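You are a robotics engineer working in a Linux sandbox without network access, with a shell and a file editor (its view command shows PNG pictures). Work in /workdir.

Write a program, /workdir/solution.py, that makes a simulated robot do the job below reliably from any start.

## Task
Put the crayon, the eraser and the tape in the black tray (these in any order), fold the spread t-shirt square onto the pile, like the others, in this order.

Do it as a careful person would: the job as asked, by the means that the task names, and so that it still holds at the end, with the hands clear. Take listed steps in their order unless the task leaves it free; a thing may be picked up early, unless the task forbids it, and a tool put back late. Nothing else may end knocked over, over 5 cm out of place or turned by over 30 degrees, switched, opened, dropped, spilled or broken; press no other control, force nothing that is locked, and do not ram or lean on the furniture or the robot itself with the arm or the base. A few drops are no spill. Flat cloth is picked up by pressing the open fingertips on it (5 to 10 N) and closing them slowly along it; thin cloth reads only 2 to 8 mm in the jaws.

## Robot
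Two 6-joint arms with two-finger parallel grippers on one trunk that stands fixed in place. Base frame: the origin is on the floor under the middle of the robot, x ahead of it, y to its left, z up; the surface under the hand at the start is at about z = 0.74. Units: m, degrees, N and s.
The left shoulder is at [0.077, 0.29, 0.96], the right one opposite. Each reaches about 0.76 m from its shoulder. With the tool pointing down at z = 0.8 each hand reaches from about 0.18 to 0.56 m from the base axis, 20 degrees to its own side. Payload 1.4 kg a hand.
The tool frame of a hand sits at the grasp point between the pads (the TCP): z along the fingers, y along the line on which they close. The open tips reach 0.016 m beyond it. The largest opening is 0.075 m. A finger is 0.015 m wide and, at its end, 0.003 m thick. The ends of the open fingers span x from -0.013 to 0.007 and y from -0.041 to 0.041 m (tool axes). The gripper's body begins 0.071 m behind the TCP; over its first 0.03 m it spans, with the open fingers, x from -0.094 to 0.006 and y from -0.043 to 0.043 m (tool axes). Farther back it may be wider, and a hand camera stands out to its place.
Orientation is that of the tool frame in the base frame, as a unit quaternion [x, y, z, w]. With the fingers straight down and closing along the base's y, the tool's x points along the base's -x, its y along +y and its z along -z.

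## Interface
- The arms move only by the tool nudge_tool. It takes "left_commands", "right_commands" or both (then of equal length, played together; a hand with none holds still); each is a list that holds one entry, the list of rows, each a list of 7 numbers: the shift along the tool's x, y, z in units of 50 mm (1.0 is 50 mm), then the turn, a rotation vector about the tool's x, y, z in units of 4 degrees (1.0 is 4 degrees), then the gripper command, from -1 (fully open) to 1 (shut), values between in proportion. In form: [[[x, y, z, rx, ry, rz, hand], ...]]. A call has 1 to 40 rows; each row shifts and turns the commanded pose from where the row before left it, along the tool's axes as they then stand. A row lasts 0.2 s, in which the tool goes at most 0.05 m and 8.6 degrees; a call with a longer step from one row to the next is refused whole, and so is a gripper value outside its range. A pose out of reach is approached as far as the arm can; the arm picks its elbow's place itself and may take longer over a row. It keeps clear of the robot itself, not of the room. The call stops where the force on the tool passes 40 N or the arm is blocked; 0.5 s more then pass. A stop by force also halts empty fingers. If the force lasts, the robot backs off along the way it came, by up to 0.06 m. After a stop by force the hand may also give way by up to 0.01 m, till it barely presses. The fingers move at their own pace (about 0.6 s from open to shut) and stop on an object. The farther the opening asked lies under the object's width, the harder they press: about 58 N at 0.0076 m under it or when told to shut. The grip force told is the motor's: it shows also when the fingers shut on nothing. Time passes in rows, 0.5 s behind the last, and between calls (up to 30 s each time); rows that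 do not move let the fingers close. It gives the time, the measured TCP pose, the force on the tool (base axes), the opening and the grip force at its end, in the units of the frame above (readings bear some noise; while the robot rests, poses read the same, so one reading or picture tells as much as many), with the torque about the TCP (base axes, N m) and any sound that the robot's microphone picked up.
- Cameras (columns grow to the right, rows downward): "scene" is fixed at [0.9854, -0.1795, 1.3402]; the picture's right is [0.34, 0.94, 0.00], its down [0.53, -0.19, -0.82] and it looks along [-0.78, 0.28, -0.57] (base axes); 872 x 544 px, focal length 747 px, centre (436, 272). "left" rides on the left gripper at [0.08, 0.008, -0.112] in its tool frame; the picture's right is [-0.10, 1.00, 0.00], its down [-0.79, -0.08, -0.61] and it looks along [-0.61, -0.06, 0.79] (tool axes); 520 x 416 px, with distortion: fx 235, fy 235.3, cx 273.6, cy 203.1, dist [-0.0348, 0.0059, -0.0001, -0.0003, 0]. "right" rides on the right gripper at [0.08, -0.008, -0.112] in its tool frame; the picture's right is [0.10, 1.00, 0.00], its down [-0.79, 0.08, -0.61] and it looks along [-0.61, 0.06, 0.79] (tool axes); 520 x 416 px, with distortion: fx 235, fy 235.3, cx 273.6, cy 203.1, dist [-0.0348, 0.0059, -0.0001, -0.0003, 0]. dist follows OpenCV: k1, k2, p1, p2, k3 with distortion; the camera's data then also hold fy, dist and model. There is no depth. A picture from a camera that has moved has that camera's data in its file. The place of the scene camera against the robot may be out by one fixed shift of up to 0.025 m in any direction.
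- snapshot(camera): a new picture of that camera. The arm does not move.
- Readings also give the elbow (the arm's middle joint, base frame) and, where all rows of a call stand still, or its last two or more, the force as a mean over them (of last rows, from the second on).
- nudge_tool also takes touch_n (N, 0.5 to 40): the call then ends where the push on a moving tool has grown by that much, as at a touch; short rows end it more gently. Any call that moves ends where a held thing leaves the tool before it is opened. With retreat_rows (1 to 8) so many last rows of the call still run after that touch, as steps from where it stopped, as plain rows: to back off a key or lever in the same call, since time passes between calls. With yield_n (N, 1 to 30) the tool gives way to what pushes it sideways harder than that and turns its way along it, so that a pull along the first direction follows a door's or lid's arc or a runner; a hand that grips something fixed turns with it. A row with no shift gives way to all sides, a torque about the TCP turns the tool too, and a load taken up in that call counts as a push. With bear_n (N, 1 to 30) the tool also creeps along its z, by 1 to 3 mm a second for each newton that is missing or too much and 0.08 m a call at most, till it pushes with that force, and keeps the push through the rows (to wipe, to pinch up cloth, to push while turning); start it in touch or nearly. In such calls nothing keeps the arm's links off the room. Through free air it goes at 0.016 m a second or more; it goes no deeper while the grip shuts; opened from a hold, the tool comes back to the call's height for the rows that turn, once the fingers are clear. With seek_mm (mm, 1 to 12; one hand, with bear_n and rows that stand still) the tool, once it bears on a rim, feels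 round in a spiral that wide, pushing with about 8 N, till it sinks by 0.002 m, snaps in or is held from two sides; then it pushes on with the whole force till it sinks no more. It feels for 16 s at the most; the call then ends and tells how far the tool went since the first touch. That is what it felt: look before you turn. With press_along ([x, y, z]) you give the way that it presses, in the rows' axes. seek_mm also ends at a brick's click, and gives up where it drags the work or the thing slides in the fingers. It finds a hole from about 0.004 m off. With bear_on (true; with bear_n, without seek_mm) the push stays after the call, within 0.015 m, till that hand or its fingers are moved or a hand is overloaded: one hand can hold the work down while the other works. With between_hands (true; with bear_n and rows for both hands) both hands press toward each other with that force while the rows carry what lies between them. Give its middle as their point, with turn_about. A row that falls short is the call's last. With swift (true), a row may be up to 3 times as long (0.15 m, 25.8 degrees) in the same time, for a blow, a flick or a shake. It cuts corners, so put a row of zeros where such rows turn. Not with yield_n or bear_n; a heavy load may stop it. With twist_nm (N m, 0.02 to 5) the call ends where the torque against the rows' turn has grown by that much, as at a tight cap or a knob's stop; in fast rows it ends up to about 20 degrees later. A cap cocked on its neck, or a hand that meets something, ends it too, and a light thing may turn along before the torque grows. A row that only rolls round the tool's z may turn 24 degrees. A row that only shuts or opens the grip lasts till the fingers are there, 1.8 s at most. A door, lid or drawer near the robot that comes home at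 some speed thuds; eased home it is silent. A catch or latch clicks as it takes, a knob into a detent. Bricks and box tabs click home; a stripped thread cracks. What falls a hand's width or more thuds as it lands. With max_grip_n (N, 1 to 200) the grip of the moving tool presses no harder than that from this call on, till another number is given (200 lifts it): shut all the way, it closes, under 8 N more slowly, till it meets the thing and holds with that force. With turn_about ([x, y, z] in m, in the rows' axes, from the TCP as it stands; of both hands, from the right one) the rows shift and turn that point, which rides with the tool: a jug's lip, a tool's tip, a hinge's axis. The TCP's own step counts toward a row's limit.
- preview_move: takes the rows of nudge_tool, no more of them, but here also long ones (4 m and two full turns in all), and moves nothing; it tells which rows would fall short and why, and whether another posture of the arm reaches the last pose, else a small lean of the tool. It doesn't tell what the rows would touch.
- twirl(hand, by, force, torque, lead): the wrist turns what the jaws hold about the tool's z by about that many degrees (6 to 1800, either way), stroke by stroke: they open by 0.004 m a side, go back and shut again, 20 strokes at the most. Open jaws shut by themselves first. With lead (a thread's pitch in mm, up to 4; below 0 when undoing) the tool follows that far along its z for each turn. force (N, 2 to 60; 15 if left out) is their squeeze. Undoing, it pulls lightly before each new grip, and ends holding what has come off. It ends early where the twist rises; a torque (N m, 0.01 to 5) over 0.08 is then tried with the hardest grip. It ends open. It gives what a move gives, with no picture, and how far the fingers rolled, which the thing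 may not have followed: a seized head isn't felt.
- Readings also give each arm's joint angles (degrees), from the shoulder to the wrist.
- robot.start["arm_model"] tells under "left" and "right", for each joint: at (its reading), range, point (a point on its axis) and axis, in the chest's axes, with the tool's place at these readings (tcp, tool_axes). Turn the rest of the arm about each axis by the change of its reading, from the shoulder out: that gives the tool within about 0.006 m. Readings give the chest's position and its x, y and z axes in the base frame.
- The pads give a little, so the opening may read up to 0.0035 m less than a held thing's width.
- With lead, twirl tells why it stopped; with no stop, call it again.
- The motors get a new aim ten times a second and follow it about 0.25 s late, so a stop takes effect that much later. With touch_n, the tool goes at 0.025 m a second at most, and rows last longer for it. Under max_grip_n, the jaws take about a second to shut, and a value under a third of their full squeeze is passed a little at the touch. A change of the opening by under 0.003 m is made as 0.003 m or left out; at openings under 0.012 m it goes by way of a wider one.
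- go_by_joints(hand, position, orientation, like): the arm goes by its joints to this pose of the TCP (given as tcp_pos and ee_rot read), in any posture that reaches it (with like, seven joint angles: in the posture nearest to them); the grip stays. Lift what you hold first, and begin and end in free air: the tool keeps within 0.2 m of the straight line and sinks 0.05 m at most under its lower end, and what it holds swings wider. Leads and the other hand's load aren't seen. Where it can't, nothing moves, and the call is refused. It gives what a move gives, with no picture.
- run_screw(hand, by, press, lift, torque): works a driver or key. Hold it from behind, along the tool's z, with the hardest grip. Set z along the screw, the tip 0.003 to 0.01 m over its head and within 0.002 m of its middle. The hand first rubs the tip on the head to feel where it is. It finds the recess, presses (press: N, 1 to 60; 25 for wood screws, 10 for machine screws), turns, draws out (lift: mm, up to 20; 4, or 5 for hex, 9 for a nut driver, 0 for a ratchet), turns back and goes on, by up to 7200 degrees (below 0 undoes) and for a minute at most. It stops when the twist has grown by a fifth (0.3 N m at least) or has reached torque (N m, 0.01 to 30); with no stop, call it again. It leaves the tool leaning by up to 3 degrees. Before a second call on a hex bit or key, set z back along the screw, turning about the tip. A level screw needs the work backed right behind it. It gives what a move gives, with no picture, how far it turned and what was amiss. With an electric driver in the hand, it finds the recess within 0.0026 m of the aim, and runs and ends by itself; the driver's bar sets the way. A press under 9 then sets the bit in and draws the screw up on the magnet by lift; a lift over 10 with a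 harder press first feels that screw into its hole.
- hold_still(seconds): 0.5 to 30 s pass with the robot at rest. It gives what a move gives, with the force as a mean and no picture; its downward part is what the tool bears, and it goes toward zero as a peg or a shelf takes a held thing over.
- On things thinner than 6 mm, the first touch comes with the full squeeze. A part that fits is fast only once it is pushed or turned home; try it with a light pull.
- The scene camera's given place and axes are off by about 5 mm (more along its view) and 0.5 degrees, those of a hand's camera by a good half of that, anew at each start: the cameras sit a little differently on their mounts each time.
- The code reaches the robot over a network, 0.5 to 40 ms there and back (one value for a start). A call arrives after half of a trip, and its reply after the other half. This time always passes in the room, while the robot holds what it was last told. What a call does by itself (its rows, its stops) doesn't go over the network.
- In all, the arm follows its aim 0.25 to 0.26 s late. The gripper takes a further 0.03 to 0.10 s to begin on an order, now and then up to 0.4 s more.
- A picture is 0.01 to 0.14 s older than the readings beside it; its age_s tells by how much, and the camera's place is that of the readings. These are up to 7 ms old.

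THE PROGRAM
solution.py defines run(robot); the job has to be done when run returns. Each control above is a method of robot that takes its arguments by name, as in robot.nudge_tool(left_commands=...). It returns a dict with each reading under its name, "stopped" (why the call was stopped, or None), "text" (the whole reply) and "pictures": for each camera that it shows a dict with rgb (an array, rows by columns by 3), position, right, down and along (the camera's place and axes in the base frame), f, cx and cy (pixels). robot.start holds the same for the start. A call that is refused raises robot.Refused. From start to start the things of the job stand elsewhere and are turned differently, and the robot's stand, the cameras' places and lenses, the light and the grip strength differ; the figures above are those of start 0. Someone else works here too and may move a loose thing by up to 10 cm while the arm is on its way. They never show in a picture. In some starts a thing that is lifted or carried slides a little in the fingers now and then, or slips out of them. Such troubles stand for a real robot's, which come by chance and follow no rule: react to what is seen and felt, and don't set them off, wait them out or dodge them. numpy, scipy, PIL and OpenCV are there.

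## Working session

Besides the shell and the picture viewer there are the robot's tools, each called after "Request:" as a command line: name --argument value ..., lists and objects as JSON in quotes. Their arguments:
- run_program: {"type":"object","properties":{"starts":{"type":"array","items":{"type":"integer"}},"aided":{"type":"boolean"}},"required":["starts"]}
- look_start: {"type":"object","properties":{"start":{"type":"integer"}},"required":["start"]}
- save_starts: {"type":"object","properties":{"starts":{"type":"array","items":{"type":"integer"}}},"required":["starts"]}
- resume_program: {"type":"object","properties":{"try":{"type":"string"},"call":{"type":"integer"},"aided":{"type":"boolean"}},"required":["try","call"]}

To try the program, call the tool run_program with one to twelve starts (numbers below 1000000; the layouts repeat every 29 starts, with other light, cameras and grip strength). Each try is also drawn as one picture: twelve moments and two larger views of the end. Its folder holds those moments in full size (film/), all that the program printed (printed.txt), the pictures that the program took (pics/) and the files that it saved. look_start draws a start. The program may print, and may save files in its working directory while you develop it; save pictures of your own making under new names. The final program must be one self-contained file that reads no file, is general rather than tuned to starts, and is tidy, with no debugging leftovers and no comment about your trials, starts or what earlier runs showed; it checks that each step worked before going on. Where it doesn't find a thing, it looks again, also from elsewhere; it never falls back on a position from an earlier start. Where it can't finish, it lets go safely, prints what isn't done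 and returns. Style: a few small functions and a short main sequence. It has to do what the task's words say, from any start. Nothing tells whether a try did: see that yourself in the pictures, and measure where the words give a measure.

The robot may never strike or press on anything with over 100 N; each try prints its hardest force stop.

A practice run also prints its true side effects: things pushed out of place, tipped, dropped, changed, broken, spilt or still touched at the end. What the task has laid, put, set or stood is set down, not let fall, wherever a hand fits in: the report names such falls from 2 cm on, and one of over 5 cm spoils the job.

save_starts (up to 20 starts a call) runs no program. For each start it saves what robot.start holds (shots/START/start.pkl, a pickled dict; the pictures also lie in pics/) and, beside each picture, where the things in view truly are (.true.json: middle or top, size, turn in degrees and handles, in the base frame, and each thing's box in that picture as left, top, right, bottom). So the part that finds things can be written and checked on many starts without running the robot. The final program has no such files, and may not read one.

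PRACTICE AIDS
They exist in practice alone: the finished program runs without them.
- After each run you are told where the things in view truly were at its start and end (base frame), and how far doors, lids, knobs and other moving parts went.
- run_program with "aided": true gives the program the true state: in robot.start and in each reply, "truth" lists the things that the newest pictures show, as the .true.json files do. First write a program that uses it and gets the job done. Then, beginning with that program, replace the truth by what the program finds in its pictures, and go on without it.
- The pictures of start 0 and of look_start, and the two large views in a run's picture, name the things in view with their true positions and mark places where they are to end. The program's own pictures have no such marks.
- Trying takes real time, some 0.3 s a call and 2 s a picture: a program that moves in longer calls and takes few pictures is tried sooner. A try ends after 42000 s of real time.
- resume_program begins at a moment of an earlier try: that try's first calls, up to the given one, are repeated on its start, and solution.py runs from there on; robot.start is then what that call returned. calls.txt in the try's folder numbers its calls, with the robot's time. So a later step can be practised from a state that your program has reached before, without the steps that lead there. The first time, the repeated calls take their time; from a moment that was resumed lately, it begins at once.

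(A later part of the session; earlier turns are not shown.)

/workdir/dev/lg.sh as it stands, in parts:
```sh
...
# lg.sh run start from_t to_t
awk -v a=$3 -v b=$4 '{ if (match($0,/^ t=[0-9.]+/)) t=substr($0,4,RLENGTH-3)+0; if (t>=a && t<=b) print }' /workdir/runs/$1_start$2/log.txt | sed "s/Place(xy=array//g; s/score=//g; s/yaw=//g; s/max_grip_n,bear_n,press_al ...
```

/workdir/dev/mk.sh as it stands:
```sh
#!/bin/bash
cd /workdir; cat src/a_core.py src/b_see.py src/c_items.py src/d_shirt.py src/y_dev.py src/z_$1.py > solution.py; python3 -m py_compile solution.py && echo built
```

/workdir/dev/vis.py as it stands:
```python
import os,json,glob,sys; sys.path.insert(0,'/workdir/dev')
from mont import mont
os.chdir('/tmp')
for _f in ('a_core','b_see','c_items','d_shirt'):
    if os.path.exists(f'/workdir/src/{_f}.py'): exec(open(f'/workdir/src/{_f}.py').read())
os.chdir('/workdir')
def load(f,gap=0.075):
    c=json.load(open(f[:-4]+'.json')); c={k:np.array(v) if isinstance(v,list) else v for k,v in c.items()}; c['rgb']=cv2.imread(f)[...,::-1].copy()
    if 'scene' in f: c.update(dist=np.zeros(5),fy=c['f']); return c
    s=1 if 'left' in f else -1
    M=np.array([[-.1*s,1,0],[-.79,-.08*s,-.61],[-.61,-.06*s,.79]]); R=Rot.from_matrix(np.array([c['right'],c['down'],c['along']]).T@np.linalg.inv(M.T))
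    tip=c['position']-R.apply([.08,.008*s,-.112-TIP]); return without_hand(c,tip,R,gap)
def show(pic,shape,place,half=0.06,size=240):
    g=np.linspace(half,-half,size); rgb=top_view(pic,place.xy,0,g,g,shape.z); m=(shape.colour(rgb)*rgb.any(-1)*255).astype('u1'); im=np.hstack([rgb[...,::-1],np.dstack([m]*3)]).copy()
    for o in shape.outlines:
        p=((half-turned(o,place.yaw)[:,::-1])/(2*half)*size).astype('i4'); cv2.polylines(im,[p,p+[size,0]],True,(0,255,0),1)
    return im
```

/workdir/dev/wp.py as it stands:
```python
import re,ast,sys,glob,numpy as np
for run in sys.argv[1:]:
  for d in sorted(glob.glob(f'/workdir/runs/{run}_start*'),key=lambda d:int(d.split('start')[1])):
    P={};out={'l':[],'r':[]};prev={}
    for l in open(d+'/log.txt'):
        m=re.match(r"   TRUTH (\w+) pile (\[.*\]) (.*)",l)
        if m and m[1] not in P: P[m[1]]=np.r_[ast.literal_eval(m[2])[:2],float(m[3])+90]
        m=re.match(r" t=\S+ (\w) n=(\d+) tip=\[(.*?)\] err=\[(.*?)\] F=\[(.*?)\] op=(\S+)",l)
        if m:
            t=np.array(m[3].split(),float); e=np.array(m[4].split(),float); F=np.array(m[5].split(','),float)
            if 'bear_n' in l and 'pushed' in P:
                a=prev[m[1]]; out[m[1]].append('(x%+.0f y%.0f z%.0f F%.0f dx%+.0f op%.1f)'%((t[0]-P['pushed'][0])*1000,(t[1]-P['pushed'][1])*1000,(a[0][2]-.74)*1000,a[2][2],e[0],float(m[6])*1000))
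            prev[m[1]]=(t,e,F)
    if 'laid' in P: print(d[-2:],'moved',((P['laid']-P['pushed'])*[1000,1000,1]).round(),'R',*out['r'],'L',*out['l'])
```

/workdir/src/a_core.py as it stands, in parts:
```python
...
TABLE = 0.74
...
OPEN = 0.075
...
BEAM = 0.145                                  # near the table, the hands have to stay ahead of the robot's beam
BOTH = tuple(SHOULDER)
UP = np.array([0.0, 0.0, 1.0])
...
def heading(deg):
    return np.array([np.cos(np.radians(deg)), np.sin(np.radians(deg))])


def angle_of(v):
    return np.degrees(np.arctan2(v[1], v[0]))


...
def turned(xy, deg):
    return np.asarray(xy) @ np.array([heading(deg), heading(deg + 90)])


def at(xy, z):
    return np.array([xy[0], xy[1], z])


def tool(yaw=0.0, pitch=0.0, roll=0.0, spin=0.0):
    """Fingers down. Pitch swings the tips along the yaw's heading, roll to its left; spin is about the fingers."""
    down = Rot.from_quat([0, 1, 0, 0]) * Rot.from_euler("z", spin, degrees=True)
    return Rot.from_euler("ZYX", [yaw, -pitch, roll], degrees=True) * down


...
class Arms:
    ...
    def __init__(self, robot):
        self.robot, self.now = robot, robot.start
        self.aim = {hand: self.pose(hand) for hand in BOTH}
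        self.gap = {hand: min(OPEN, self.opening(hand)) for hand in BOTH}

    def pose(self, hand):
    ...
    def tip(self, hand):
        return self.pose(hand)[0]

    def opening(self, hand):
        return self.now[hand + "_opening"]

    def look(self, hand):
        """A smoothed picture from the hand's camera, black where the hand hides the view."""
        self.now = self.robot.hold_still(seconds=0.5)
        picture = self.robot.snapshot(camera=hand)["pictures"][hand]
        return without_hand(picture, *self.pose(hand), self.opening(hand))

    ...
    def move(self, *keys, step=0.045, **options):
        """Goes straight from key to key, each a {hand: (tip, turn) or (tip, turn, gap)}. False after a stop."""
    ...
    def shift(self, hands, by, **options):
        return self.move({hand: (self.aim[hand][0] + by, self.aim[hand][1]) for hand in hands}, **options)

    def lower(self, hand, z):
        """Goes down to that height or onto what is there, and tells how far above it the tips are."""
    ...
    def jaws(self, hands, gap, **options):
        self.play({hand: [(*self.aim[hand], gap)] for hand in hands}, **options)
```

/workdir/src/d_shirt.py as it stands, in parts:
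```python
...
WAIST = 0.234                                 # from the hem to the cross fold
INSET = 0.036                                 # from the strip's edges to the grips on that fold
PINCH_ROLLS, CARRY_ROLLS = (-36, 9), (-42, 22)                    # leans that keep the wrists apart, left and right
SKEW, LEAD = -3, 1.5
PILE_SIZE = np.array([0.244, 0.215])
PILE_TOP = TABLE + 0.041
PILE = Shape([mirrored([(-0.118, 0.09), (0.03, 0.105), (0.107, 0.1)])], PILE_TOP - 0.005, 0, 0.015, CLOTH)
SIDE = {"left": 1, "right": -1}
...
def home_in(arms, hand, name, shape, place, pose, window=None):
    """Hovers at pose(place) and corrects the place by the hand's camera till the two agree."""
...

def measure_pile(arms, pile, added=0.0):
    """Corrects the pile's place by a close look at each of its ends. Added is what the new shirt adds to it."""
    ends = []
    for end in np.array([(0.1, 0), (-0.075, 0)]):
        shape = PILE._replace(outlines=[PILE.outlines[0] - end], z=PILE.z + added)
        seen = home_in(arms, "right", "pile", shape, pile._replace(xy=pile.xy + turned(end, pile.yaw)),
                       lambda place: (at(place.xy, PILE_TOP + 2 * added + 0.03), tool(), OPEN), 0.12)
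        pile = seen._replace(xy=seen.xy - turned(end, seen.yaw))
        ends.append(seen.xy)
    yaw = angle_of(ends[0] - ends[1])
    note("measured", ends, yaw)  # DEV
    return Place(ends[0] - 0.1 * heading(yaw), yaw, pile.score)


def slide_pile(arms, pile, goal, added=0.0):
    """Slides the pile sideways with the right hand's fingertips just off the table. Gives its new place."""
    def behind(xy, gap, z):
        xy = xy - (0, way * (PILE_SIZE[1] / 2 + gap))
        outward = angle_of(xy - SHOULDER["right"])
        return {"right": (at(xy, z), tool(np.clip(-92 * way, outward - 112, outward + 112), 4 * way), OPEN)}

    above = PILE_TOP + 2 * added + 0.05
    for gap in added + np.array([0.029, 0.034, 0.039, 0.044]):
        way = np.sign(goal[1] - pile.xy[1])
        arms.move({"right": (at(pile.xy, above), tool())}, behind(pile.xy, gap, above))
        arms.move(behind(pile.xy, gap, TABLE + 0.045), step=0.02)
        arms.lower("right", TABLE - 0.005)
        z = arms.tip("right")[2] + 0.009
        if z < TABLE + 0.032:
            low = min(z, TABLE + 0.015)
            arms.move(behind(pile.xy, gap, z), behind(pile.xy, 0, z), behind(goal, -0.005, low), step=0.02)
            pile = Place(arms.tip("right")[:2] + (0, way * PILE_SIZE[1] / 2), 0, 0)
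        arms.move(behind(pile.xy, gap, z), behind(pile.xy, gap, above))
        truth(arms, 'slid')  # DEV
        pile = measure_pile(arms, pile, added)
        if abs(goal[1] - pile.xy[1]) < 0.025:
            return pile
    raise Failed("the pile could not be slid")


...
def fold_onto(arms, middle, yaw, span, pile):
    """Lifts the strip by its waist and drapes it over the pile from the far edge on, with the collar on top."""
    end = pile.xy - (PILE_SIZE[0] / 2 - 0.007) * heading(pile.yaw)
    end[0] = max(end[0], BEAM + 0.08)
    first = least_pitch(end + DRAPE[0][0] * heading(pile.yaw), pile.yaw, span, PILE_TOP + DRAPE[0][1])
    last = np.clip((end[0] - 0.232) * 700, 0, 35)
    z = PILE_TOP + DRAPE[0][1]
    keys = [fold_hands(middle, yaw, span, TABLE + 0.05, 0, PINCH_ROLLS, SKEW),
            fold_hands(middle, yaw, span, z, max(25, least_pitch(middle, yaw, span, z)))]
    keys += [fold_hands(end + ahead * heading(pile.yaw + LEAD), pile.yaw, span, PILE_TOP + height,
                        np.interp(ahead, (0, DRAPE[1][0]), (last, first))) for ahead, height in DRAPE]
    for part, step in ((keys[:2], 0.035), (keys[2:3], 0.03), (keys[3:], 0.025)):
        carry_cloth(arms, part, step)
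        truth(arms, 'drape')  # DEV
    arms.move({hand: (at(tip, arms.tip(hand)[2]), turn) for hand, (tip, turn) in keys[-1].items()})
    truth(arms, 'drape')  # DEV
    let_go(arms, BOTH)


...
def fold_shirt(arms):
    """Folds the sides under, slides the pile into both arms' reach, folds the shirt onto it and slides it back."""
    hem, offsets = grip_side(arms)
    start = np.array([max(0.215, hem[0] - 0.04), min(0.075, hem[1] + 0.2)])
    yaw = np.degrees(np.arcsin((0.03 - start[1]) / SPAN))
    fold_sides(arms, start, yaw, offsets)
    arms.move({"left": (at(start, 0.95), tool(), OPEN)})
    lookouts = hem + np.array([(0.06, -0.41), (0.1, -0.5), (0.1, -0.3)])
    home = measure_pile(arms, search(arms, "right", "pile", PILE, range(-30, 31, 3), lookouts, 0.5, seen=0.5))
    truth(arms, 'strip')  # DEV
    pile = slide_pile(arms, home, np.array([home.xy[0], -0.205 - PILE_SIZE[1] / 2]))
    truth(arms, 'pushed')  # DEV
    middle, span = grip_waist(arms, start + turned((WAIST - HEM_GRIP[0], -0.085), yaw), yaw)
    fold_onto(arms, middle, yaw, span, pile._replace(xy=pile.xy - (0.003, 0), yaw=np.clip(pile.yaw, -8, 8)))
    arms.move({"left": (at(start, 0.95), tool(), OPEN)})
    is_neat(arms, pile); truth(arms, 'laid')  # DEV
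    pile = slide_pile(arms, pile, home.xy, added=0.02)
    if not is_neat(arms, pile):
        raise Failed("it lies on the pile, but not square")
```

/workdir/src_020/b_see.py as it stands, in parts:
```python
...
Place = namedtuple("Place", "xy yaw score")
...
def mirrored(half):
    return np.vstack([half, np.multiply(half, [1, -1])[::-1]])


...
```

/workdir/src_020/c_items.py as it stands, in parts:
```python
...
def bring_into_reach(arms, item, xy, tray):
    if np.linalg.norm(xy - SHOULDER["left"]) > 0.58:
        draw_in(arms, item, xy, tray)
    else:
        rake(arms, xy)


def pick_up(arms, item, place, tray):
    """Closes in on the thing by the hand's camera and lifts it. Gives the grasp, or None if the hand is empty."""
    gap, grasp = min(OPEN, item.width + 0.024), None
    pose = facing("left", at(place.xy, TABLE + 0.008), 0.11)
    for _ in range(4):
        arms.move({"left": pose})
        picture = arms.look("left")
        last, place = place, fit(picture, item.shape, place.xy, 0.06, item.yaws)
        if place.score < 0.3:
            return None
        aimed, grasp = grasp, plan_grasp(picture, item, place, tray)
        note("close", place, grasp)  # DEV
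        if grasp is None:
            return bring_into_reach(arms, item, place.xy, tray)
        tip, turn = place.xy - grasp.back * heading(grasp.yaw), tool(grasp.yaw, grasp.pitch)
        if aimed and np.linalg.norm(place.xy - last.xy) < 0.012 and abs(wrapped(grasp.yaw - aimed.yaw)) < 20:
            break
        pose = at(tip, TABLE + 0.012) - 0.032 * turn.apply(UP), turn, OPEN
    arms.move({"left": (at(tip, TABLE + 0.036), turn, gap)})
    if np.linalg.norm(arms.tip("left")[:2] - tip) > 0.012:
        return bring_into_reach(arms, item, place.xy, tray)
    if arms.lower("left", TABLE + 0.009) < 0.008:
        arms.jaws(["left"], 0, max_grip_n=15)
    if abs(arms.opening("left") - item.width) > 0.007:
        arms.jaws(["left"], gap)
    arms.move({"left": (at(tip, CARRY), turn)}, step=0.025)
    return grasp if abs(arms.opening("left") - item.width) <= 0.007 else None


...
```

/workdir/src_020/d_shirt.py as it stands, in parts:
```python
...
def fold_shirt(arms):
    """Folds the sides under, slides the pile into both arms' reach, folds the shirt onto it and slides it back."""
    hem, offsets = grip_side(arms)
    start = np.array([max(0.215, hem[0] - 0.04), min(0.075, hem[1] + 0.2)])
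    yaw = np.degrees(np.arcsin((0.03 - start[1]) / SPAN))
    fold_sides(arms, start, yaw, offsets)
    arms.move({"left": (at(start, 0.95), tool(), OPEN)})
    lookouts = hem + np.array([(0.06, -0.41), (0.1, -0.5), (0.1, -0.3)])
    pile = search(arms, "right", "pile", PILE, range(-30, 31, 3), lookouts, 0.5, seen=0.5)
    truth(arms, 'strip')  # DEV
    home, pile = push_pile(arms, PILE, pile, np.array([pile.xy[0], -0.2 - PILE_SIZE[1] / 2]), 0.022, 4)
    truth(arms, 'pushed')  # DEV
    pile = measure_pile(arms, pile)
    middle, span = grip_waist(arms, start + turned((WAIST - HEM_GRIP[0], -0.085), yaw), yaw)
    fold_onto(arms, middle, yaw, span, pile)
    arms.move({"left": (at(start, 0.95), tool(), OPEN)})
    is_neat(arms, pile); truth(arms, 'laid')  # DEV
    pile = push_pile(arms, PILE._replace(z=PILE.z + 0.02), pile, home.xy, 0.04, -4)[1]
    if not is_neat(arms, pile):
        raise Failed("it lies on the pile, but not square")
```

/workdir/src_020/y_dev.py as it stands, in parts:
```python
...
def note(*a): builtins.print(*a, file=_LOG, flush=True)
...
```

```bash
cd /workdir; cp -r src src_022; python3 - <<'E'
p='src/a_core.py'; s=open(p).read()
s=s.replace('''        self.gap = {hand: min(OPEN, self.opening(hand)) for hand in BOTH}
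''','''        self.gap = {hand: min(OPEN, self.opening(hand)) for hand in BOTH}
''')
s=s.replace('''    def look(self, hand):''','''    def fell_short(self):
        return "out of reach" in self.now["text"]

    def look(self, hand):''')
open(p,'w').write(s)

p='src/c_items.py'; s=open(p).read()
s=s.replace('''    if np.linalg.norm(arms.tip("left")[:2] - tip) > 0.012:
        return bring_into_reach(arms, item, place.xy, tray)
    if arms.lower("left", TABLE + 0.009) < 0.008:
        arms.jaws(["left"], 0, max_grip_n=15)
''','''    aside = np.linalg.norm(arms.tip("left")[:2] - tip) > 0.012
    if not aside and arms.lower("left", TABLE + 0.009) < 0.008:
        arms.jaws(["left"], 0, max_grip_n=15)
    elif aside or arms.fell_short():
        arms.shift(["left"], 0.025 * UP)
        return bring_into_reach(arms, item, place.xy, tray)
''')
open(p,'w').write(s)

p='src/d_shirt.py'; s=open(p).read()
s=s.replace('INSET = 0.036','INSET = 0.043').replace('SKEW, LEAD = -3, 1.5\n','SKEW = -3\n').replace('heading(pile.yaw + LEAD)','heading(pile.yaw)')
s=s.replace('mirrored([(-0.118, 0.09), (0.03, 0.105), (0.107, 0.1)])','mirrored([(-0.112, 0.094), (-0.02, 0.106), (0.08, 0.106), (0.104, 0.09)])')
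s=s.replace('(PILE_SIZE[0] / 2 - 0.007) * heading','(PILE_SIZE[0] / 2 - 0.015) * heading')
s=s.replace('pile._replace(xy=pile.xy - (0.003, 0), yaw=np.clip(pile.yaw, -8, 8))','pile._replace(yaw=np.clip(pile.yaw, -8, 8))')
old=s[s.index('def measure_pile('):s.index('def slide_pile(')]
new='''def measure_pile(arms, pile, added=0.0):
    """Corrects the pile's place by a close look at its two right corners. Added is what the new shirt adds to it."""
    def over(place):
        return np.maximum(at(place.xy, PILE_TOP + 2 * added + 0.03), (BEAM + 0.13, -1, 0)), tool(-90), OPEN

    spots, found = np.array([(0.085, -0.12), (-0.06, -0.12)]), []
    for spot in spots:
        shape = PILE._replace(outlines=[PILE.outlines[0] - spot], z=PILE.z + added)
        seen = home_in(arms, "right", "pile", shape, pile._replace(xy=pile.xy + turned(spot, pile.yaw)), over, 0.08)
        pile = seen._replace(xy=seen.xy - turned(spot, seen.yaw))
        found.append(seen.xy)
    yaw = angle_of(found[0] - found[1])
    note("measured", found, yaw)  # DEV
    return Place(np.mean(found - turned(spots, yaw), axis=0), yaw, pile.score)


'''
s=s.replace(old,new)
s=s.replace('behind(goal, -0.005, low)','behind(goal, -0.002, low)')
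s=s.replace('''arms.move(behind(pile.xy, gap, z), behind(pile.xy, gap, above))''','''arms.move(behind(pile.xy, gap, z), behind(pile.xy, gap, above), {"right": (at(pile.xy, above), tool())})''')
s=s.replace('''        if abs(goal[1] - pile.xy[1]) < 0.025:
            return pile''','''        if abs(goal[1] - pile.xy[1]) < 0.02 + added:
            return pile''')
s=s.replace('-0.205 - PILE_SIZE[1] / 2','-0.2 - PILE_SIZE[1] / 2')
open(p,'w').write(s)
E
dev/mk.sh shirt; python3 dev/t10.py 2>&1 | tail; dev/mk.sh all
```

```text
built
33 45
26 45
9 45
22 45
7 45
built
```

Request:
run_program --starts '[12,0,5,10,13,14,17,19,20,21,23,24]' --aided true

```text
start 12: the program ran to its end; ended at 261 s after 210 calls; force stops 0; side effects: none; picture: runs/023_start12/film.png
truly, at the start (base frame, m): crayon middle [0.376, -0.001, 0.748], turned -108.0 degrees; black tray top [0.54, 0.136, 0.744], turned -105.0 degrees; eraser middle [0.307, -0.046, 0.748], turned 179.0 degrees; tape middle [0.448, -0.011, 0.749], turned -74.0 degrees; orange t-shirt middle [0.504, -0.27, 0.742], its own corners (two of the hem, then the upper outer ends) [[0.244, -0.088, 0.742], [0.244, -0.452, 0.743], [0.631, -0.545, 0.743], [0.631, 0.004, 0.743]], the middle of its top edge [0.728, -0.27, 0.742], 100% lying open; tray middle [0.54, 0.136, 0.754], turned -105.0 degrees
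truly, at the end (base frame, m): crayon middle [0.569, 0.107, 0.752], turned -14.0 degrees; black tray top [0.54, 0.136, 0.744], turned -105.0 degrees; eraser middle [0.58, 0.14, 0.752], turned 166.0 degrees; tape middle [0.504, 0.146, 0.753], turned -40.0 degrees; orange t-shirt middle [0.374, -0.586, 0.796], its own corners (two of the hem, then the upper outer ends) [[0.485, -0.564, 0.788], [0.441, -0.662, 0.795], [0.429, -0.597, 0.789], [0.467, -0.598, 0.783]], the middle of its top edge [0.492, -0.628, 0.775], 29% lying open; folded orange t-shirt middle [0.372, -0.586, 0.771], turned -102.0 degrees; folded orange t-shirt middle [0.369, -0.595, 0.75], turned -103.0 degrees; tray middle [0.54, 0.136, 0.754], turned -105.0 degrees
Not done: folding the t-shirt neatly onto the pile (the pile was not found)

start 0: the program ran to its end; ended at 85 s after 87 calls; force stops 0; side effects: none; picture: runs/023_start0/film.png
truly, at the start (base frame, m): crayon middle [0.361, 0.169, 0.748], turned -68.0 degrees; black tray top [0.516, 0.203, 0.744], turned -91.0 degrees; eraser middle [0.325, 0.063, 0.748], turned -96.0 degrees; tape middle [0.437, 0.051, 0.749], turned -114.0 degrees; orange t-shirt middle [0.454, -0.17, 0.742], its own corners (two of the hem, then the upper outer ends) [[0.194, 0.012, 0.742], [0.194, -0.352, 0.743], [0.581, -0.445, 0.743], [0.581, 0.104, 0.743]], the middle of its top edge [0.678, -0.17, 0.742], 100% lying open; tray middle [0.516, 0.203, 0.754], turned -91.0 degrees; folded orange t-shirt middle [0.332, -0.486, 0.771], turned -89.0 degrees; folded orange t-shirt middle [0.329, -0.483, 0.75], turned -91.0 degrees
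truly, at the end (base frame, m): crayon middle [0.361, 0.169, 0.748], turned -68.0 degrees; black tray top [0.516, 0.203, 0.744], turned -91.0 degrees; eraser middle [0.325, 0.063, 0.748], turned -96.0 degrees; tape middle [0.482, 0.208, 0.753], turned -56.0 degrees; orange t-shirt middle [0.454, -0.17, 0.742], its own corners (two of the hem, then the upper outer ends) [[0.194, 0.012, 0.742], [0.194, -0.352, 0.743], [0.581, -0.445, 0.743], [0.581, 0.104, 0.743]], the middle of its top edge [0.678, -0.17, 0.742], 100% lying open; folded orange t-shirt middle [0.332, -0.486, 0.771], turned -89.0 degrees; folded orange t-shirt middle [0.329, -0.483, 0.75], turned -91.0 degrees; tray middle [0.516, 0.203, 0.754], turned -91.0 degrees
Not done: putting the crayon, the eraser and the tape in the tray; folding the t-shirt neatly onto the pile (the eraser was not found)

start 5: the program ran to its end; ended at 240 s after 188 calls; force stops 0; side effects: none; picture: runs/023_start5/film.png
truly, at the start (base frame, m): crayon middle [0.286, 0.127, 0.748], turned -77.0 degrees; black tray top [0.565, 0.278, 0.744], turned -98.0 degrees; eraser middle [0.41, 0.098, 0.748], turned -123.0 degrees; tape middle [0.332, 0.237, 0.749], turned -99.0 degrees; orange t-shirt middle [0.504, -0.12, 0.742], its own corners (two of the hem, then the upper outer ends) [[0.244, 0.062, 0.742], [0.244, -0.302, 0.743], [0.631, -0.395, 0.743], [0.631, 0.154, 0.743]], the middle of its top edge [0.728, -0.12, 0.742], 100% lying open; tray middle [0.565, 0.278, 0.754], turned -98.0 degrees; folded orange t-shirt middle [0.382, -0.436, 0.771], turned -89.0 degrees; folded orange t-shirt middle [0.379, -0.433, 0.75], turned -91.0 degrees
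truly, at the end (base frame, m): crayon middle [0.592, 0.257, 0.752], turned -5.0 degrees; black tray top [0.565, 0.278, 0.744], turned -98.0 degrees; eraser middle [0.605, 0.294, 0.752], turned 175.0 degrees; tape middle [0.529, 0.291, 0.753], turned -85.0 degrees; orange t-shirt middle [0.366, -0.441, 0.797], its own corners (two of the hem, then the upper outer ends) [[0.49, -0.391, 0.783], [0.464, -0.479, 0.792], [0.436, -0.454, 0.798], [0.419, -0.484, 0.811]], the middle of its top edge [0.489, -0.426, 0.783], 28% lying open; folded orange t-shirt middle [0.387, -0.439, 0.771], turned -93.0 degrees; folded orange t-shirt middle [0.382, -0.443, 0.75], turned -94.0 degrees; tray middle [0.565, 0.278, 0.754], turned -98.0 degrees

start 10: the program ran to its end; ended at 245 s after 189 calls; force stops 0; side effects: none; picture: runs/023_start10/film.png
truly, at the start (base frame, m): crayon middle [0.375, 0.098, 0.748], turned -94.0 degrees; black tray top [0.492, 0.225, 0.744], turned -104.0 degrees; eraser middle [0.416, 0.049, 0.748], turned -84.0 degrees; tape middle [0.56, 0.095, 0.749], turned -100.0 degrees; orange t-shirt middle [0.554, -0.17, 0.742], its own corners (two of the hem, then the upper outer ends) [[0.294, 0.012, 0.742], [0.294, -0.352, 0.743], [0.681, -0.445, 0.743], [0.681, 0.104, 0.743]], the middle of its top edge [0.778, -0.17, 0.742], 100% lying open; tray middle [0.492, 0.225, 0.754], turned -104.0 degrees; folded orange t-shirt middle [0.432, -0.486, 0.771], turned -89.0 degrees; folded orange t-shirt middle [0.429, -0.483, 0.75], turned -91.0 degrees
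truly, at the end (base frame, m): crayon middle [0.516, 0.209, 0.752], turned -14.0 degrees; black tray top [0.494, 0.229, 0.744], turned -105.0 degrees; eraser middle [0.529, 0.25, 0.752], turned -13.0 degrees; tape middle [0.457, 0.249, 0.753], turned -83.0 degrees; orange t-shirt middle [0.419, -0.498, 0.797], its own corners (two of the hem, then the upper outer ends) [[0.517, -0.43, 0.783], [0.505, -0.558, 0.791], [0.476, -0.507, 0.789], [0.495, -0.52, 0.785]], the middle of its top edge [0.548, -0.504, 0.782], 29% lying open; folded orange t-shirt middle [0.427, -0.488, 0.771], turned -88.0 degrees; folded orange t-shirt middle [0.427, -0.488, 0.75], turned -90.0 degrees; tray middle [0.494, 0.229, 0.754], turned -105.0 degrees

start 13: the program ran to its end; ended at 241 s after 191 calls; force stops 0; side effects: none; picture: runs/023_start13/film.png
truly, at the start (base frame, m): crayon middle [0.272, 0.054, 0.748], turned 82.0 degrees; black tray top [0.558, 0.191, 0.744], turned -87.0 degrees; eraser middle [0.425, 0.008, 0.748], turned -110.0 degrees; tape middle [0.441, 0.077, 0.749], turned -89.0 degrees; orange t-shirt middle [0.454, -0.22, 0.742], its own corners (two of the hem, then the upper outer ends) [[0.194, -0.038, 0.742], [0.194, -0.402, 0.743], [0.581, -0.495, 0.743], [0.581, 0.054, 0.743]], the middle of its top edge [0.678, -0.22, 0.742], 100% lying open; tray middle [0.558, 0.191, 0.754], turned -87.0 degrees; folded orange t-shirt middle [0.332, -0.536, 0.771], turned -89.0 degrees
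truly, at the end (base frame, m): crayon middle [0.588, 0.172, 0.752], turned -176.0 degrees; black tray top [0.558, 0.191, 0.744], turned -87.0 degrees; eraser middle [0.596, 0.21, 0.752], turned 2.0 degrees; tape middle [0.522, 0.189, 0.753], turned -64.0 degrees; orange t-shirt middle [0.298, -0.518, 0.795], its own corners (two of the hem, then the upper outer ends) [[0.397, -0.467, 0.783], [0.369, -0.575, 0.785], [0.363, -0.507, 0.797], [0.355, -0.576, 0.798]], the middle of its top edge [0.433, -0.513, 0.783], 28% lying open; folded orange t-shirt middle [0.329, -0.526, 0.771], turned -99.0 degrees; folded orange t-shirt middle [0.327, -0.533, 0.75], turned -100.0 degrees; tray middle [0.558, 0.191, 0.754], turned -87.0 degrees

start 14: the program ran to its end; ended at 233 s after 178 calls; force stops 0; side effects: none; picture: runs/023_start14/film.png
truly, at the start (base frame, m): crayon middle [0.32, 0.197, 0.748], turned -114.0 degrees; black tray top [0.581, 0.304, 0.744], turned -93.0 degrees; eraser middle [0.433, 0.162, 0.748], turned -102.0 degrees; tape middle [0.493, 0.16, 0.749], turned -88.0 degrees; orange t-shirt middle [0.504, -0.12, 0.742], its own corners (two of the hem, then the upper outer ends) [[0.244, 0.062, 0.742], [0.244, -0.302, 0.743], [0.631, -0.395, 0.743], [0.631, 0.154, 0.743]], the middle of its top edge [0.728, -0.12, 0.742], 100% lying open; tray middle [0.581, 0.304, 0.754], turned -93.0 degrees
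truly, at the end (base frame, m): crayon middle [0.61, 0.283, 0.752], turned 179.0 degrees; black tray top [0.581, 0.304, 0.744], turned -93.0 degrees; eraser middle [0.624, 0.319, 0.752], turned -3.0 degrees; tape middle [0.546, 0.312, 0.753], turned -80.0 degrees; orange t-shirt middle [0.375, -0.435, 0.797], its own corners (two of the hem, then the upper outer ends) [[0.48, -0.387, 0.787], [0.464, -0.465, 0.789], [0.411, -0.428, 0.786], [0.462, -0.449, 0.795]], the middle of its top edge [0.501, -0.44, 0.781], 29% lying open; folded orange t-shirt middle [0.382, -0.436, 0.771], turned -92.0 degrees; folded orange t-shirt middle [0.378, -0.439, 0.75], turned -92.0 degrees; tray middle [0.581, 0.304, 0.754], turned -93.0 degrees

start 17: the program ran to its end; ended at 238 s after 190 calls; force stops 0; side effects: none; picture: runs/023_start17/film.png
truly, at the start (base frame, m): crayon middle [0.288, -0.001, 0.748], turned 164.0 degrees; black tray top [0.336, 0.199, 0.744], turned -64.0 degrees; eraser middle [0.357, 0.074, 0.748], turned -67.0 degrees; tape middle [0.431, 0.011, 0.749], turned -83.0 degrees; orange t-shirt middle [0.454, -0.22, 0.742], its own corners (two of the hem, then the upper outer ends) [[0.194, -0.038, 0.742], [0.194, -0.402, 0.743], [0.581, -0.495, 0.743], [0.581, 0.054, 0.743]], the middle of its top edge [0.678, -0.22, 0.742], 100% lying open; tray middle [0.336, 0.199, 0.754], turned -64.0 degrees; folded orange t-shirt middle [0.332, -0.536, 0.771], turned -89.0 degrees; folded orange t-shirt middle [0.329, -0.533, 0.75], turned -91.0 degrees
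truly, at the end (base frame, m): crayon middle [0.363, 0.19, 0.752], turned -152.0 degrees; black tray top [0.335, 0.201, 0.744], turned -64.0 degrees; eraser middle [0.356, 0.232, 0.752], turned 28.0 degrees; tape middle [0.289, 0.197, 0.753], turned -25.0 degrees; orange t-shirt middle [0.295, -0.55, 0.794], its own corners (two of the hem, then the upper outer ends) [[0.402, -0.504, 0.783], [0.377, -0.614, 0.788], [0.342, -0.547, 0.794], [0.358, -0.597, 0.802]], the middle of its top edge [0.423, -0.578, 0.783], 30% lying open; folded orange t-shirt middle [0.318, -0.546, 0.771], turned -105.0 degrees; tray middle [0.335, 0.201, 0.754], turned -64.0 degrees; folded orange t-shirt middle [0.313, -0.553, 0.75], turned -105.0 degrees

start 19: the program ran to its end; ended at 245 s after 198 calls; force stops 0; side effects: none; picture: runs/023_start19/film.png
truly, at the start (base frame, m): crayon middle [0.331, 0.155, 0.748], turned 166.0 degrees; black tray top [0.623, 0.246, 0.744], turned -93.0 degrees; eraser middle [0.418, 0.144, 0.748], turned -91.0 degrees; tape middle [0.485, 0.173, 0.749], turned -95.0 degrees; orange t-shirt middle [0.504, -0.12, 0.742], its own corners (two of the hem, then the upper outer ends) [[0.244, 0.062, 0.742], [0.244, -0.302, 0.743], [0.631, -0.395, 0.743], [0.631, 0.154, 0.743]], the middle of its top edge [0.728, -0.12, 0.742], 100% lying open; tray middle [0.623, 0.246, 0.754], turned -93.0 degrees
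truly, at the end (base frame, m): crayon middle [0.648, 0.222, 0.752], turned 172.0 degrees; black tray top [0.616, 0.246, 0.744], turned -95.0 degrees; eraser middle [0.654, 0.26, 0.752], turned -7.0 degrees; tape middle [0.582, 0.272, 0.753], turned -99.0 degrees; orange t-shirt middle [0.369, -0.438, 0.799], its own corners (two of the hem, then the upper outer ends) [[0.443, -0.376, 0.791], [0.441, -0.481, 0.788], [0.436, -0.433, 0.787], [0.448, -0.416, 0.799]], the middle of its top edge [0.503, -0.453, 0.781], 29% lying open; folded orange t-shirt middle [0.378, -0.432, 0.771], turned -87.0 degrees; folded orange t-shirt middle [0.382, -0.43, 0.75], turned -88.0 degrees; tray middle [0.616, 0.246, 0.754], turned -95.0 degrees

start 20: the program ran to its end; ended at 237 s after 190 calls; force stops 0; side effects: none; picture: runs/023_start20/film.png
truly, at the start (base frame, m): crayon middle [0.274, 0.14, 0.748], turned 82.0 degrees; black tray top [0.513, 0.259, 0.744], turned -111.0 degrees; eraser middle [0.347, 0.131, 0.748], turned -61.0 degrees; tape middle [0.259, 0.25, 0.749], turned 102.0 degrees; orange t-shirt middle [0.454, -0.12, 0.742], its own corners (two of the hem, then the upper outer ends) [[0.194, 0.062, 0.742], [0.194, -0.302, 0.743], [0.581, -0.395, 0.743], [0.581, 0.154, 0.743]], the middle of its top edge [0.678, -0.12, 0.742], 100% lying open; tray middle [0.513, 0.259, 0.754], turned -111.0 degrees; folded orange t-shirt middle [0.332, -0.436, 0.771], turned -89.0 degrees; folded orange t-shirt middle [0.329, -0.433, 0.75], turned -91.0 degrees
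truly, at the end (base frame, m): crayon middle [0.536, 0.232, 0.752], turned 159.0 degrees; black tray top [0.512, 0.259, 0.744], turned -111.0 degrees; eraser middle [0.553, 0.265, 0.752], turned -21.0 degrees; tape middle [0.48, 0.283, 0.753], turned 99.0 degrees; orange t-shirt middle [0.322, -0.432, 0.797], its own corners (two of the hem, then the upper outer ends) [[0.434, -0.387, 0.786], [0.402, -0.464, 0.79], [0.374, -0.432, 0.787], [0.38, -0.491, 0.807]], the middle of its top edge [0.449, -0.439, 0.783], 27% lying open; folded orange t-shirt middle [0.34, -0.429, 0.771], turned -90.0 degrees; folded orange t-shirt middle [0.338, -0.431, 0.75], turned -92.0 degrees; tray middle [0.512, 0.259, 0.754], turned -111.0 degrees

start 21: the program ran to its end; ended at 226 s after 178 calls; force stops 0; side effects: none; picture: runs/023_start21/film.png
truly, at the start (base frame, m): crayon middle [0.324, 0.064, 0.748], turned -131.0 degrees; black tray top [0.504, 0.219, 0.744], turned -83.0 degrees; eraser middle [0.409, 0.111, 0.748], turned -121.0 degrees; tape middle [0.485, 0.105, 0.749], turned -97.0 degrees; orange t-shirt middle [0.504, -0.17, 0.742], its own corners (two of the hem, then the upper outer ends) [[0.244, 0.012, 0.742], [0.244, -0.352, 0.743], [0.631, -0.445, 0.743], [0.631, 0.104, 0.743]], the middle of its top edge [0.728, -0.17, 0.742], 100% lying open; tray middle [0.504, 0.219, 0.754], turned -83.0 degrees; folded orange t-shirt middle [0.382, -0.486, 0.771], turned -89.0 degrees; folded orange t-shirt middle [0.379, -0.483, 0.75], turned -91.0 degrees
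truly, at the end (base frame, m): crayon middle [0.531, 0.2, 0.752], turned -173.0 degrees; black tray top [0.503, 0.222, 0.744], turned -83.0 degrees; eraser middle [0.535, 0.243, 0.752], turned -172.0 degrees; tape middle [0.465, 0.235, 0.753], turned -60.0 degrees; orange t-shirt middle [0.363, -0.478, 0.796], its own corners (two of the hem, then the upper outer ends) [[0.473, -0.431, 0.785], [0.441, -0.557, 0.792], [0.434, -0.486, 0.787], [0.423, -0.502, 0.804]], the middle of its top edge [0.493, -0.465, 0.783], 30% lying open; folded orange t-shirt middle [0.386, -0.484, 0.771], turned -92.0 degrees; folded orange t-shirt middle [0.382, -0.487, 0.75], turned -94.0 degrees; tray middle [0.503, 0.222, 0.754], turned -83.0 degrees

start 23: the program ran to its end; ended at 236 s after 184 calls; force stops 0; side effects: none; picture: runs/023_start23/film.png
truly, at the start (base frame, m): crayon middle [0.446, 0.103, 0.748], turned -91.0 degrees; black tray top [0.525, 0.223, 0.744], turned -95.0 degrees; eraser middle [0.275, 0.036, 0.748], turned 0.0 degrees; tape middle [0.391, 0.107, 0.749], turned -72.0 degrees; orange t-shirt middle [0.454, -0.17, 0.742], its own corners (two of the hem, then the upper outer ends) [[0.194, 0.012, 0.742], [0.194, -0.352, 0.743], [0.581, -0.445, 0.743], [0.581, 0.104, 0.743]], the middle of its top edge [0.678, -0.17, 0.742], 100% lying open; tray middle [0.525, 0.223, 0.754], turned -95.0 degrees
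truly, at the end (base frame, m): crayon middle [0.553, 0.204, 0.752], turned -2.0 degrees; black tray top [0.525, 0.223, 0.744], turned -95.0 degrees; eraser middle [0.559, 0.241, 0.752], turned -2.0 degrees; tape middle [0.484, 0.238, 0.753], turned -44.0 degrees; orange t-shirt middle [0.321, -0.487, 0.795], its own corners (two of the hem, then the upper outer ends) [[0.421, -0.419, 0.786], [0.406, -0.522, 0.788], [0.388, -0.456, 0.787], [0.386, -0.528, 0.804]], the middle of its top edge [0.451, -0.492, 0.782], 29% lying open; folded orange t-shirt middle [0.332, -0.485, 0.771], turned -90.0 degrees; folded orange t-shirt middle [0.332, -0.486, 0.75], turned -90.0 degrees; tray middle [0.525, 0.223, 0.754], turned -95.0 degrees

start 24: the program ran to its end; ended at 236 s after 193 calls; force stops 0; side effects: none; picture: runs/023_start24/film.png
truly, at the start (base frame, m): crayon middle [0.291, 0.251, 0.748], turned 142.0 degrees; black tray top [0.517, 0.316, 0.744], turned -102.0 degrees; eraser middle [0.276, 0.175, 0.748], turned -73.0 degrees; tape middle [0.442, 0.195, 0.749], turned -66.0 degrees; orange t-shirt middle [0.454, -0.07, 0.742], its own corners (two of the hem, then the upper outer ends) [[0.194, 0.112, 0.742], [0.194, -0.252, 0.743], [0.581, -0.345, 0.743], [0.581, 0.204, 0.743]], the middle of its top edge [0.678, -0.07, 0.742], 100% lying open; tray middle [0.517, 0.316, 0.754], turned -102.0 degrees; folded orange t-shirt middle [0.332, -0.386, 0.771], turned -89.0 degrees; folded orange t-shirt middle [0.329, -0.383, 0.75], turned -91.0 degrees
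truly, at the end (base frame, m): crayon middle [0.547, 0.292, 0.752], turned 169.0 degrees; black tray top [0.517, 0.316, 0.744], turned -102.0 degrees; eraser middle [0.556, 0.326, 0.752], turned -13.0 degrees; tape middle [0.485, 0.337, 0.753], turned -57.0 degrees; orange t-shirt middle [0.32, -0.38, 0.796], its own corners (two of the hem, then the upper outer ends) [[0.425, -0.307, 0.791], [0.408, -0.416, 0.789], [0.37, -0.383, 0.79], [0.39, -0.419, 0.806]], the middle of its top edge [0.446, -0.387, 0.783], 28% lying open; folded orange t-shirt middle [0.333, -0.382, 0.771], turned -90.0 degrees; folded orange t-shirt middle [0.332, -0.384, 0.75], turned -91.0 degrees; tray middle [0.517, 0.316, 0.754], turned -102.0 degrees
```

```bash
cd /workdir; python3 dev/end.py 023 | cut -c1-130; python3 dev/meas.py 023; python3 dev/wp.py 023 | cut -c1-150; grep -E "^(search|in tray)" runs/023_start0/log.txt | sed "s/Place(xy=array//g; s/score=//g; s/yaw=//g" | sed -E 's/([0-9]\.[0-9]{3})[0-9]+/\1/g' | cut -c1-170; grep "home in pile" runs/023_start12/log.txt | tail -6 | sed "s/Place(xy=array//g; s/score=//g; s/yaw=//g" | sed -E 's/([0-9]\.[0-9]{3})[0-9]+/\1/g'
```

```text
5 nearL,nearR,farL,farR [[-118, 90], [-124, -101], [100, 105], [85, -115]] neck [102, 20] own [[101, 55], [80, -36], [51, -12], [3
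10 nearL,nearR,farL,farR [[-112, 87], [-118, -96], [111, 102], [104, -113]] neck [121, -20] own [[92, 55], [77, -72], [48, -20], [
12 nearL,nearR,farL,farR [[-108, 88], [-109, -95], [108, 120], [120, -95]] neck [126, -15] own [[105, 46], [83, -59], [58, 3], [95
13 nearL,nearR,farL,farR [[-145, 87], [-132, -86], [87, 119], [91, -83]] neck [103, 28] own [[61, 70], [47, -42], [32, 25], [33, -
14 nearL,nearR,farL,farR [[-116, 89], [-109, -107], [107, 110], [108, -111]] neck [119, 1] own [[96, 53], [83, -25], [29, 10], [81
17 nearL,nearR,farL,farR [[-142, 72], [-121, -116], [87, 106], [107, -117]] neck [110, -3] own [[71, 63], [75, -50], [24, 6], [52,
19 nearL,nearR,farL,farR [[-111, 96], [-105, -112], [101, 100], [143, -75]] neck [122, -30] own [[68, 52], [60, -53], [58, -4], [7
20 nearL,nearR,farL,farR [[-116, 91], [-127, -91], [110, 92], [96, -101]] neck [110, -9] own [[95, 43], [63, -34], [35, -2], [41, 
21 nearL,nearR,farL,farR [[-134, 96], [-130, -87], [94, 115], [101, -93]] neck [106, 24] own [[85, 58], [58, -70], [48, 1], [38, -
23 nearL,nearR,farL,farR [[-114, 90], [-115, -98], [108, 100], [106, -120]] neck [119, -9] own [[91, 65], [75, -38], [57, 28], [54
24 nearL,nearR,farL,farR [[-120, 84], [-122, -90], [104, 108], [106, -105]] neck [112, -5] own [[91, 75], [74, -33], [37, 0], [57,
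 5 strip [[79, -121], [-66, -124]] pushed [[80, -117], [-65, -120]] end [[76, -133], [-92, -128]] | at [0.385, -0.303, -1.0] hand [-114, -1] near [-121, -6] neck [102, 20] moved [0.0, 0.0, 0.0]
10 strip [[88, -124], [-61, -125]] pushed [[69, -319], [-77, -308]] end [[45, -155], [-79, -132]] | at [0.424, -0.299, 5.0] hand [-104, -4] near [-115, -4] neck [121, -19] moved [0.0, 1.0, 0.0]
12 strip [[89, -128], [-60, -127]] pushed [[89, -120], [-56, -122]] end [[77, 181], [-64, 149]] | at [0.396, -0.305, 0.0] hand [-104, -3] near [-109, -4] neck [126, -15] moved [0.0, 0.0, 0.0]
13 strip [[79, -111], [-68, -112]] pushed [[77, -111], [-74, -111]] end [[81, -108], [-104, -112]] | at [0.355, -0.31, -1.0] hand [-117, 8] near [-138, 1] neck [103, 28] moved [0.0, 0.0, 0.0]
14 strip [[86, -124], [-59, -123]] pushed [[90, -120], [-57, -122]] end [[92, -132], [-61, -129]] | at [0.386, -0.304, 0.0] hand [-104, -3] near [-112, -9] neck [119, 1] moved [0.0, 0.0, 0.0]
17 strip [[79, -137], [-72, -135]] pushed [[84, -123], [-63, -130]] end [[89, -155], [-80, -154]] | at [0.34, -0.302, -4.0] hand [-115, -12] near [-132, -22] neck [110, -3] moved [0.0, 0.0, 0.0]
19 strip [[96, -118], [-59, -121]] pushed [[94, -121], [-58, -121]] end [[133, -105], [-52, -134]] | at [0.371, -0.301, 7.0] hand [-103, -2] near [-108, -8] neck [122, -30] moved [0.0, 0.0, 0.0]
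20 strip [[85, -116], [-66, -116]] pushed [[81, -118], [-70, -116]] end [[72, -127], [-96, -106]] | at [0.339, -0.31, 2.0] hand [-112, 5] near [-122, 0] neck [110, -9] moved [0.0, 0.0, 0.0]
21 strip [[85, -118], [-66, -118]] pushed [[86, -117], [-67, -118]] end [[87, -123], [-86, -117]] | at [0.392, -0.307, -2.0] hand [-112, 2] near [-132, 5] neck [106, 24] moved [0.0, 0.0, 0.0]
23 strip [[88, -124], [-63, -125]] pushed [[87, -123], [-63, -122]] end [[93, -135], [-77, -129]] | at [0.328, -0.299, 4.0] hand [-103, -3] near [-115, -4] neck [119, -9] moved [0.0, 0.0, 0.0]
24 strip [[87, -120], [-60, -119]] pushed [[87, -117], [-64, -116]] end [[87, -123], [-81, -115]] | at [0.333, -0.306, 3.0] hand [-106, 2] near [-121, -3] neck [112, -5] moved [0.0, 0.0, 0.0]
t5 moved [0. 0. 0.] R (x+41 y228 z10 F12 dx+4 op6.6) L (x+55 y314 z11 F10 dx+2 op5.6)
10 moved [0. 1. 0.] R (x+47 y220 z7 F12 dx+3 op6.1) L (x+64 y318 z8 F8 dx+4 op7.0)
12 moved [0. 0. 0.] R (x+44 y189 z9 F8 dx+1 op5.5) L (x+43 y282 z13 F15 dx+3 op5.5)
13 moved [0. 0. 0.] R (x+54 y235 z5 F8 dx+3 op5.9) L (x+69 y326 z9 F4 dx+2 op5.9)
14 moved [0. 0. 0.] R (x+41 y223 z7 F12 dx+3 op5.9) L (x+60 y320 z9 F11 dx+4 op5.9)
17 moved [0. 0. 0.] R (x+69 y221 z11 F21 dx+2 op5.9) L (x+82 y321 z9 F7 dx+2 op5.7)
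19 moved [0. 0. 0.] R (x+51 y214 z8 F12 dx+0 op5.7) L (x+72 y319 z8 F8 dx+1 op4.5)
20 moved [0. 0. 0.] R (x+69 y231 z6 F8 dx+2 op5.7) L (x+85 y326 z10 F14 dx+3 op5.3)
21 moved [0. 0. 0.] R (x+32 y214 z7 F10 dx+3 op6.0) L (x+50 y306 z8 F5 dx+4 op5.3)
23 moved [0. 0. 0.] R (x+80 y216 z8 F12 dx+1 op5.5) L (x+95 y309 z9 F6 dx+2 op5.7)
24 moved [0. 0. 0.] R (x+72 y229 z8 F11 dx+1 op5.8) L (x+92 y324 z10 F10 dx+2 op5.7)
search tray [0.4  0.15] ([0.524, 0.184]), 176.0, 0.810)
in tray {'tape': ([0.526, 0.194]), 0, 0), 'eraser': ([0.526, 0.194]), 35.0, 3.513e-09), 'crayon': ([0.454, 0.184]), 85.0, 0.026)} ['tape', 'eraser', 'crayon']
search tape [0.4  0.15] ([0.436, 0.036]), 0.0, 0.853)
search tray [0.526 0.194] ([0.526, 0.194]), 176.0, 0.869)
in tray {'tape': ([0.492, 0.202]), 0.0, 0.857), 'eraser': ([0.502, 0.214]), 110.0, 0.097), 'crayon': ([0.48 , 0.162]), 0.0, 0.041)} ['eraser', 'crayon']
search eraser [0.4  0.15] ([0.472, 0.192]), 85.0, 0.161)
search eraser [0.56 0.18] ([0.506, 0.214]), 105.0, 0.121)
search eraser [0.26 0.12] ([0.32, 0.04]), 85.0, 0.271)
search eraser [0.45 0.  ] ([0.48 , 0.174]), 120.0, 0.154)
search eraser [0.45 0.33] ([0.476, 0.226]), 0.0, 0.280)
search eraser [0.72 0.12] ([0.636, 0.032]), 110.0, 0.030)
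search eraser [ 0.3  -0.08] ([0.322, 0.036]), 90.0, 0.414)
search tray [0.526 0.194] ([0.526, 0.194]), 176.0, 0.861)
in tray {'tape': ([0.492, 0.204]), 0.0, 0.837), 'eraser': ([0.506, 0.21 ]), 90.0, 0.135), 'crayon': ([0.476, 0.172]), 25.0, 0.031)} ['eraser', 'crayon']
search eraser [0.4  0.15] ([0.324, 0.056]), 80.0, 0.395)
search eraser [0.56 0.18] ([0.478, 0.198]), 90.0, 0.115)
search eraser [0.26 0.12] ([0.322, 0.04 ]), 85.0, 0.374)
search eraser [0.45 0.  ] ([0.478, 0.176]), 140.0, 0.150)
search eraser [0.45 0.33] ([0.476, 0.226]), 0.0, 0.302)
search eraser [0.72 0.12] ([0.63 , 0.042]), 105.0, 0.037)
search eraser [ 0.3  -0.08] ([0.322, 0.036]), 90.0, 0.389)
home in pile ([ 0.470, -0.712]), 0, 0) ([ 0.474, -0.742]), 9.0, 0.758)
home in pile ([ 0.474, -0.742]), 9.0, 0.758) ([ 0.482, -0.730]), 19.0, 0.830)
home in pile ([ 0.345, -0.777]), 19.0, 0.830) ([ 0.421, -0.737]), 10.0, 0.501)
home in pile ([ 0.421, -0.737]), 10.0, 0.501) ([ 0.389, -0.745]), 1.0, 0.563)
home in pile ([ 0.389, -0.745]), 1.0, 0.563) ([ 0.309, -0.709]), -9.0, 0.800)
home in pile ([ 0.309, -0.709]), -9.0, 0.800) ([ 0.279, -0.693]), -15.0, 0.890)
```

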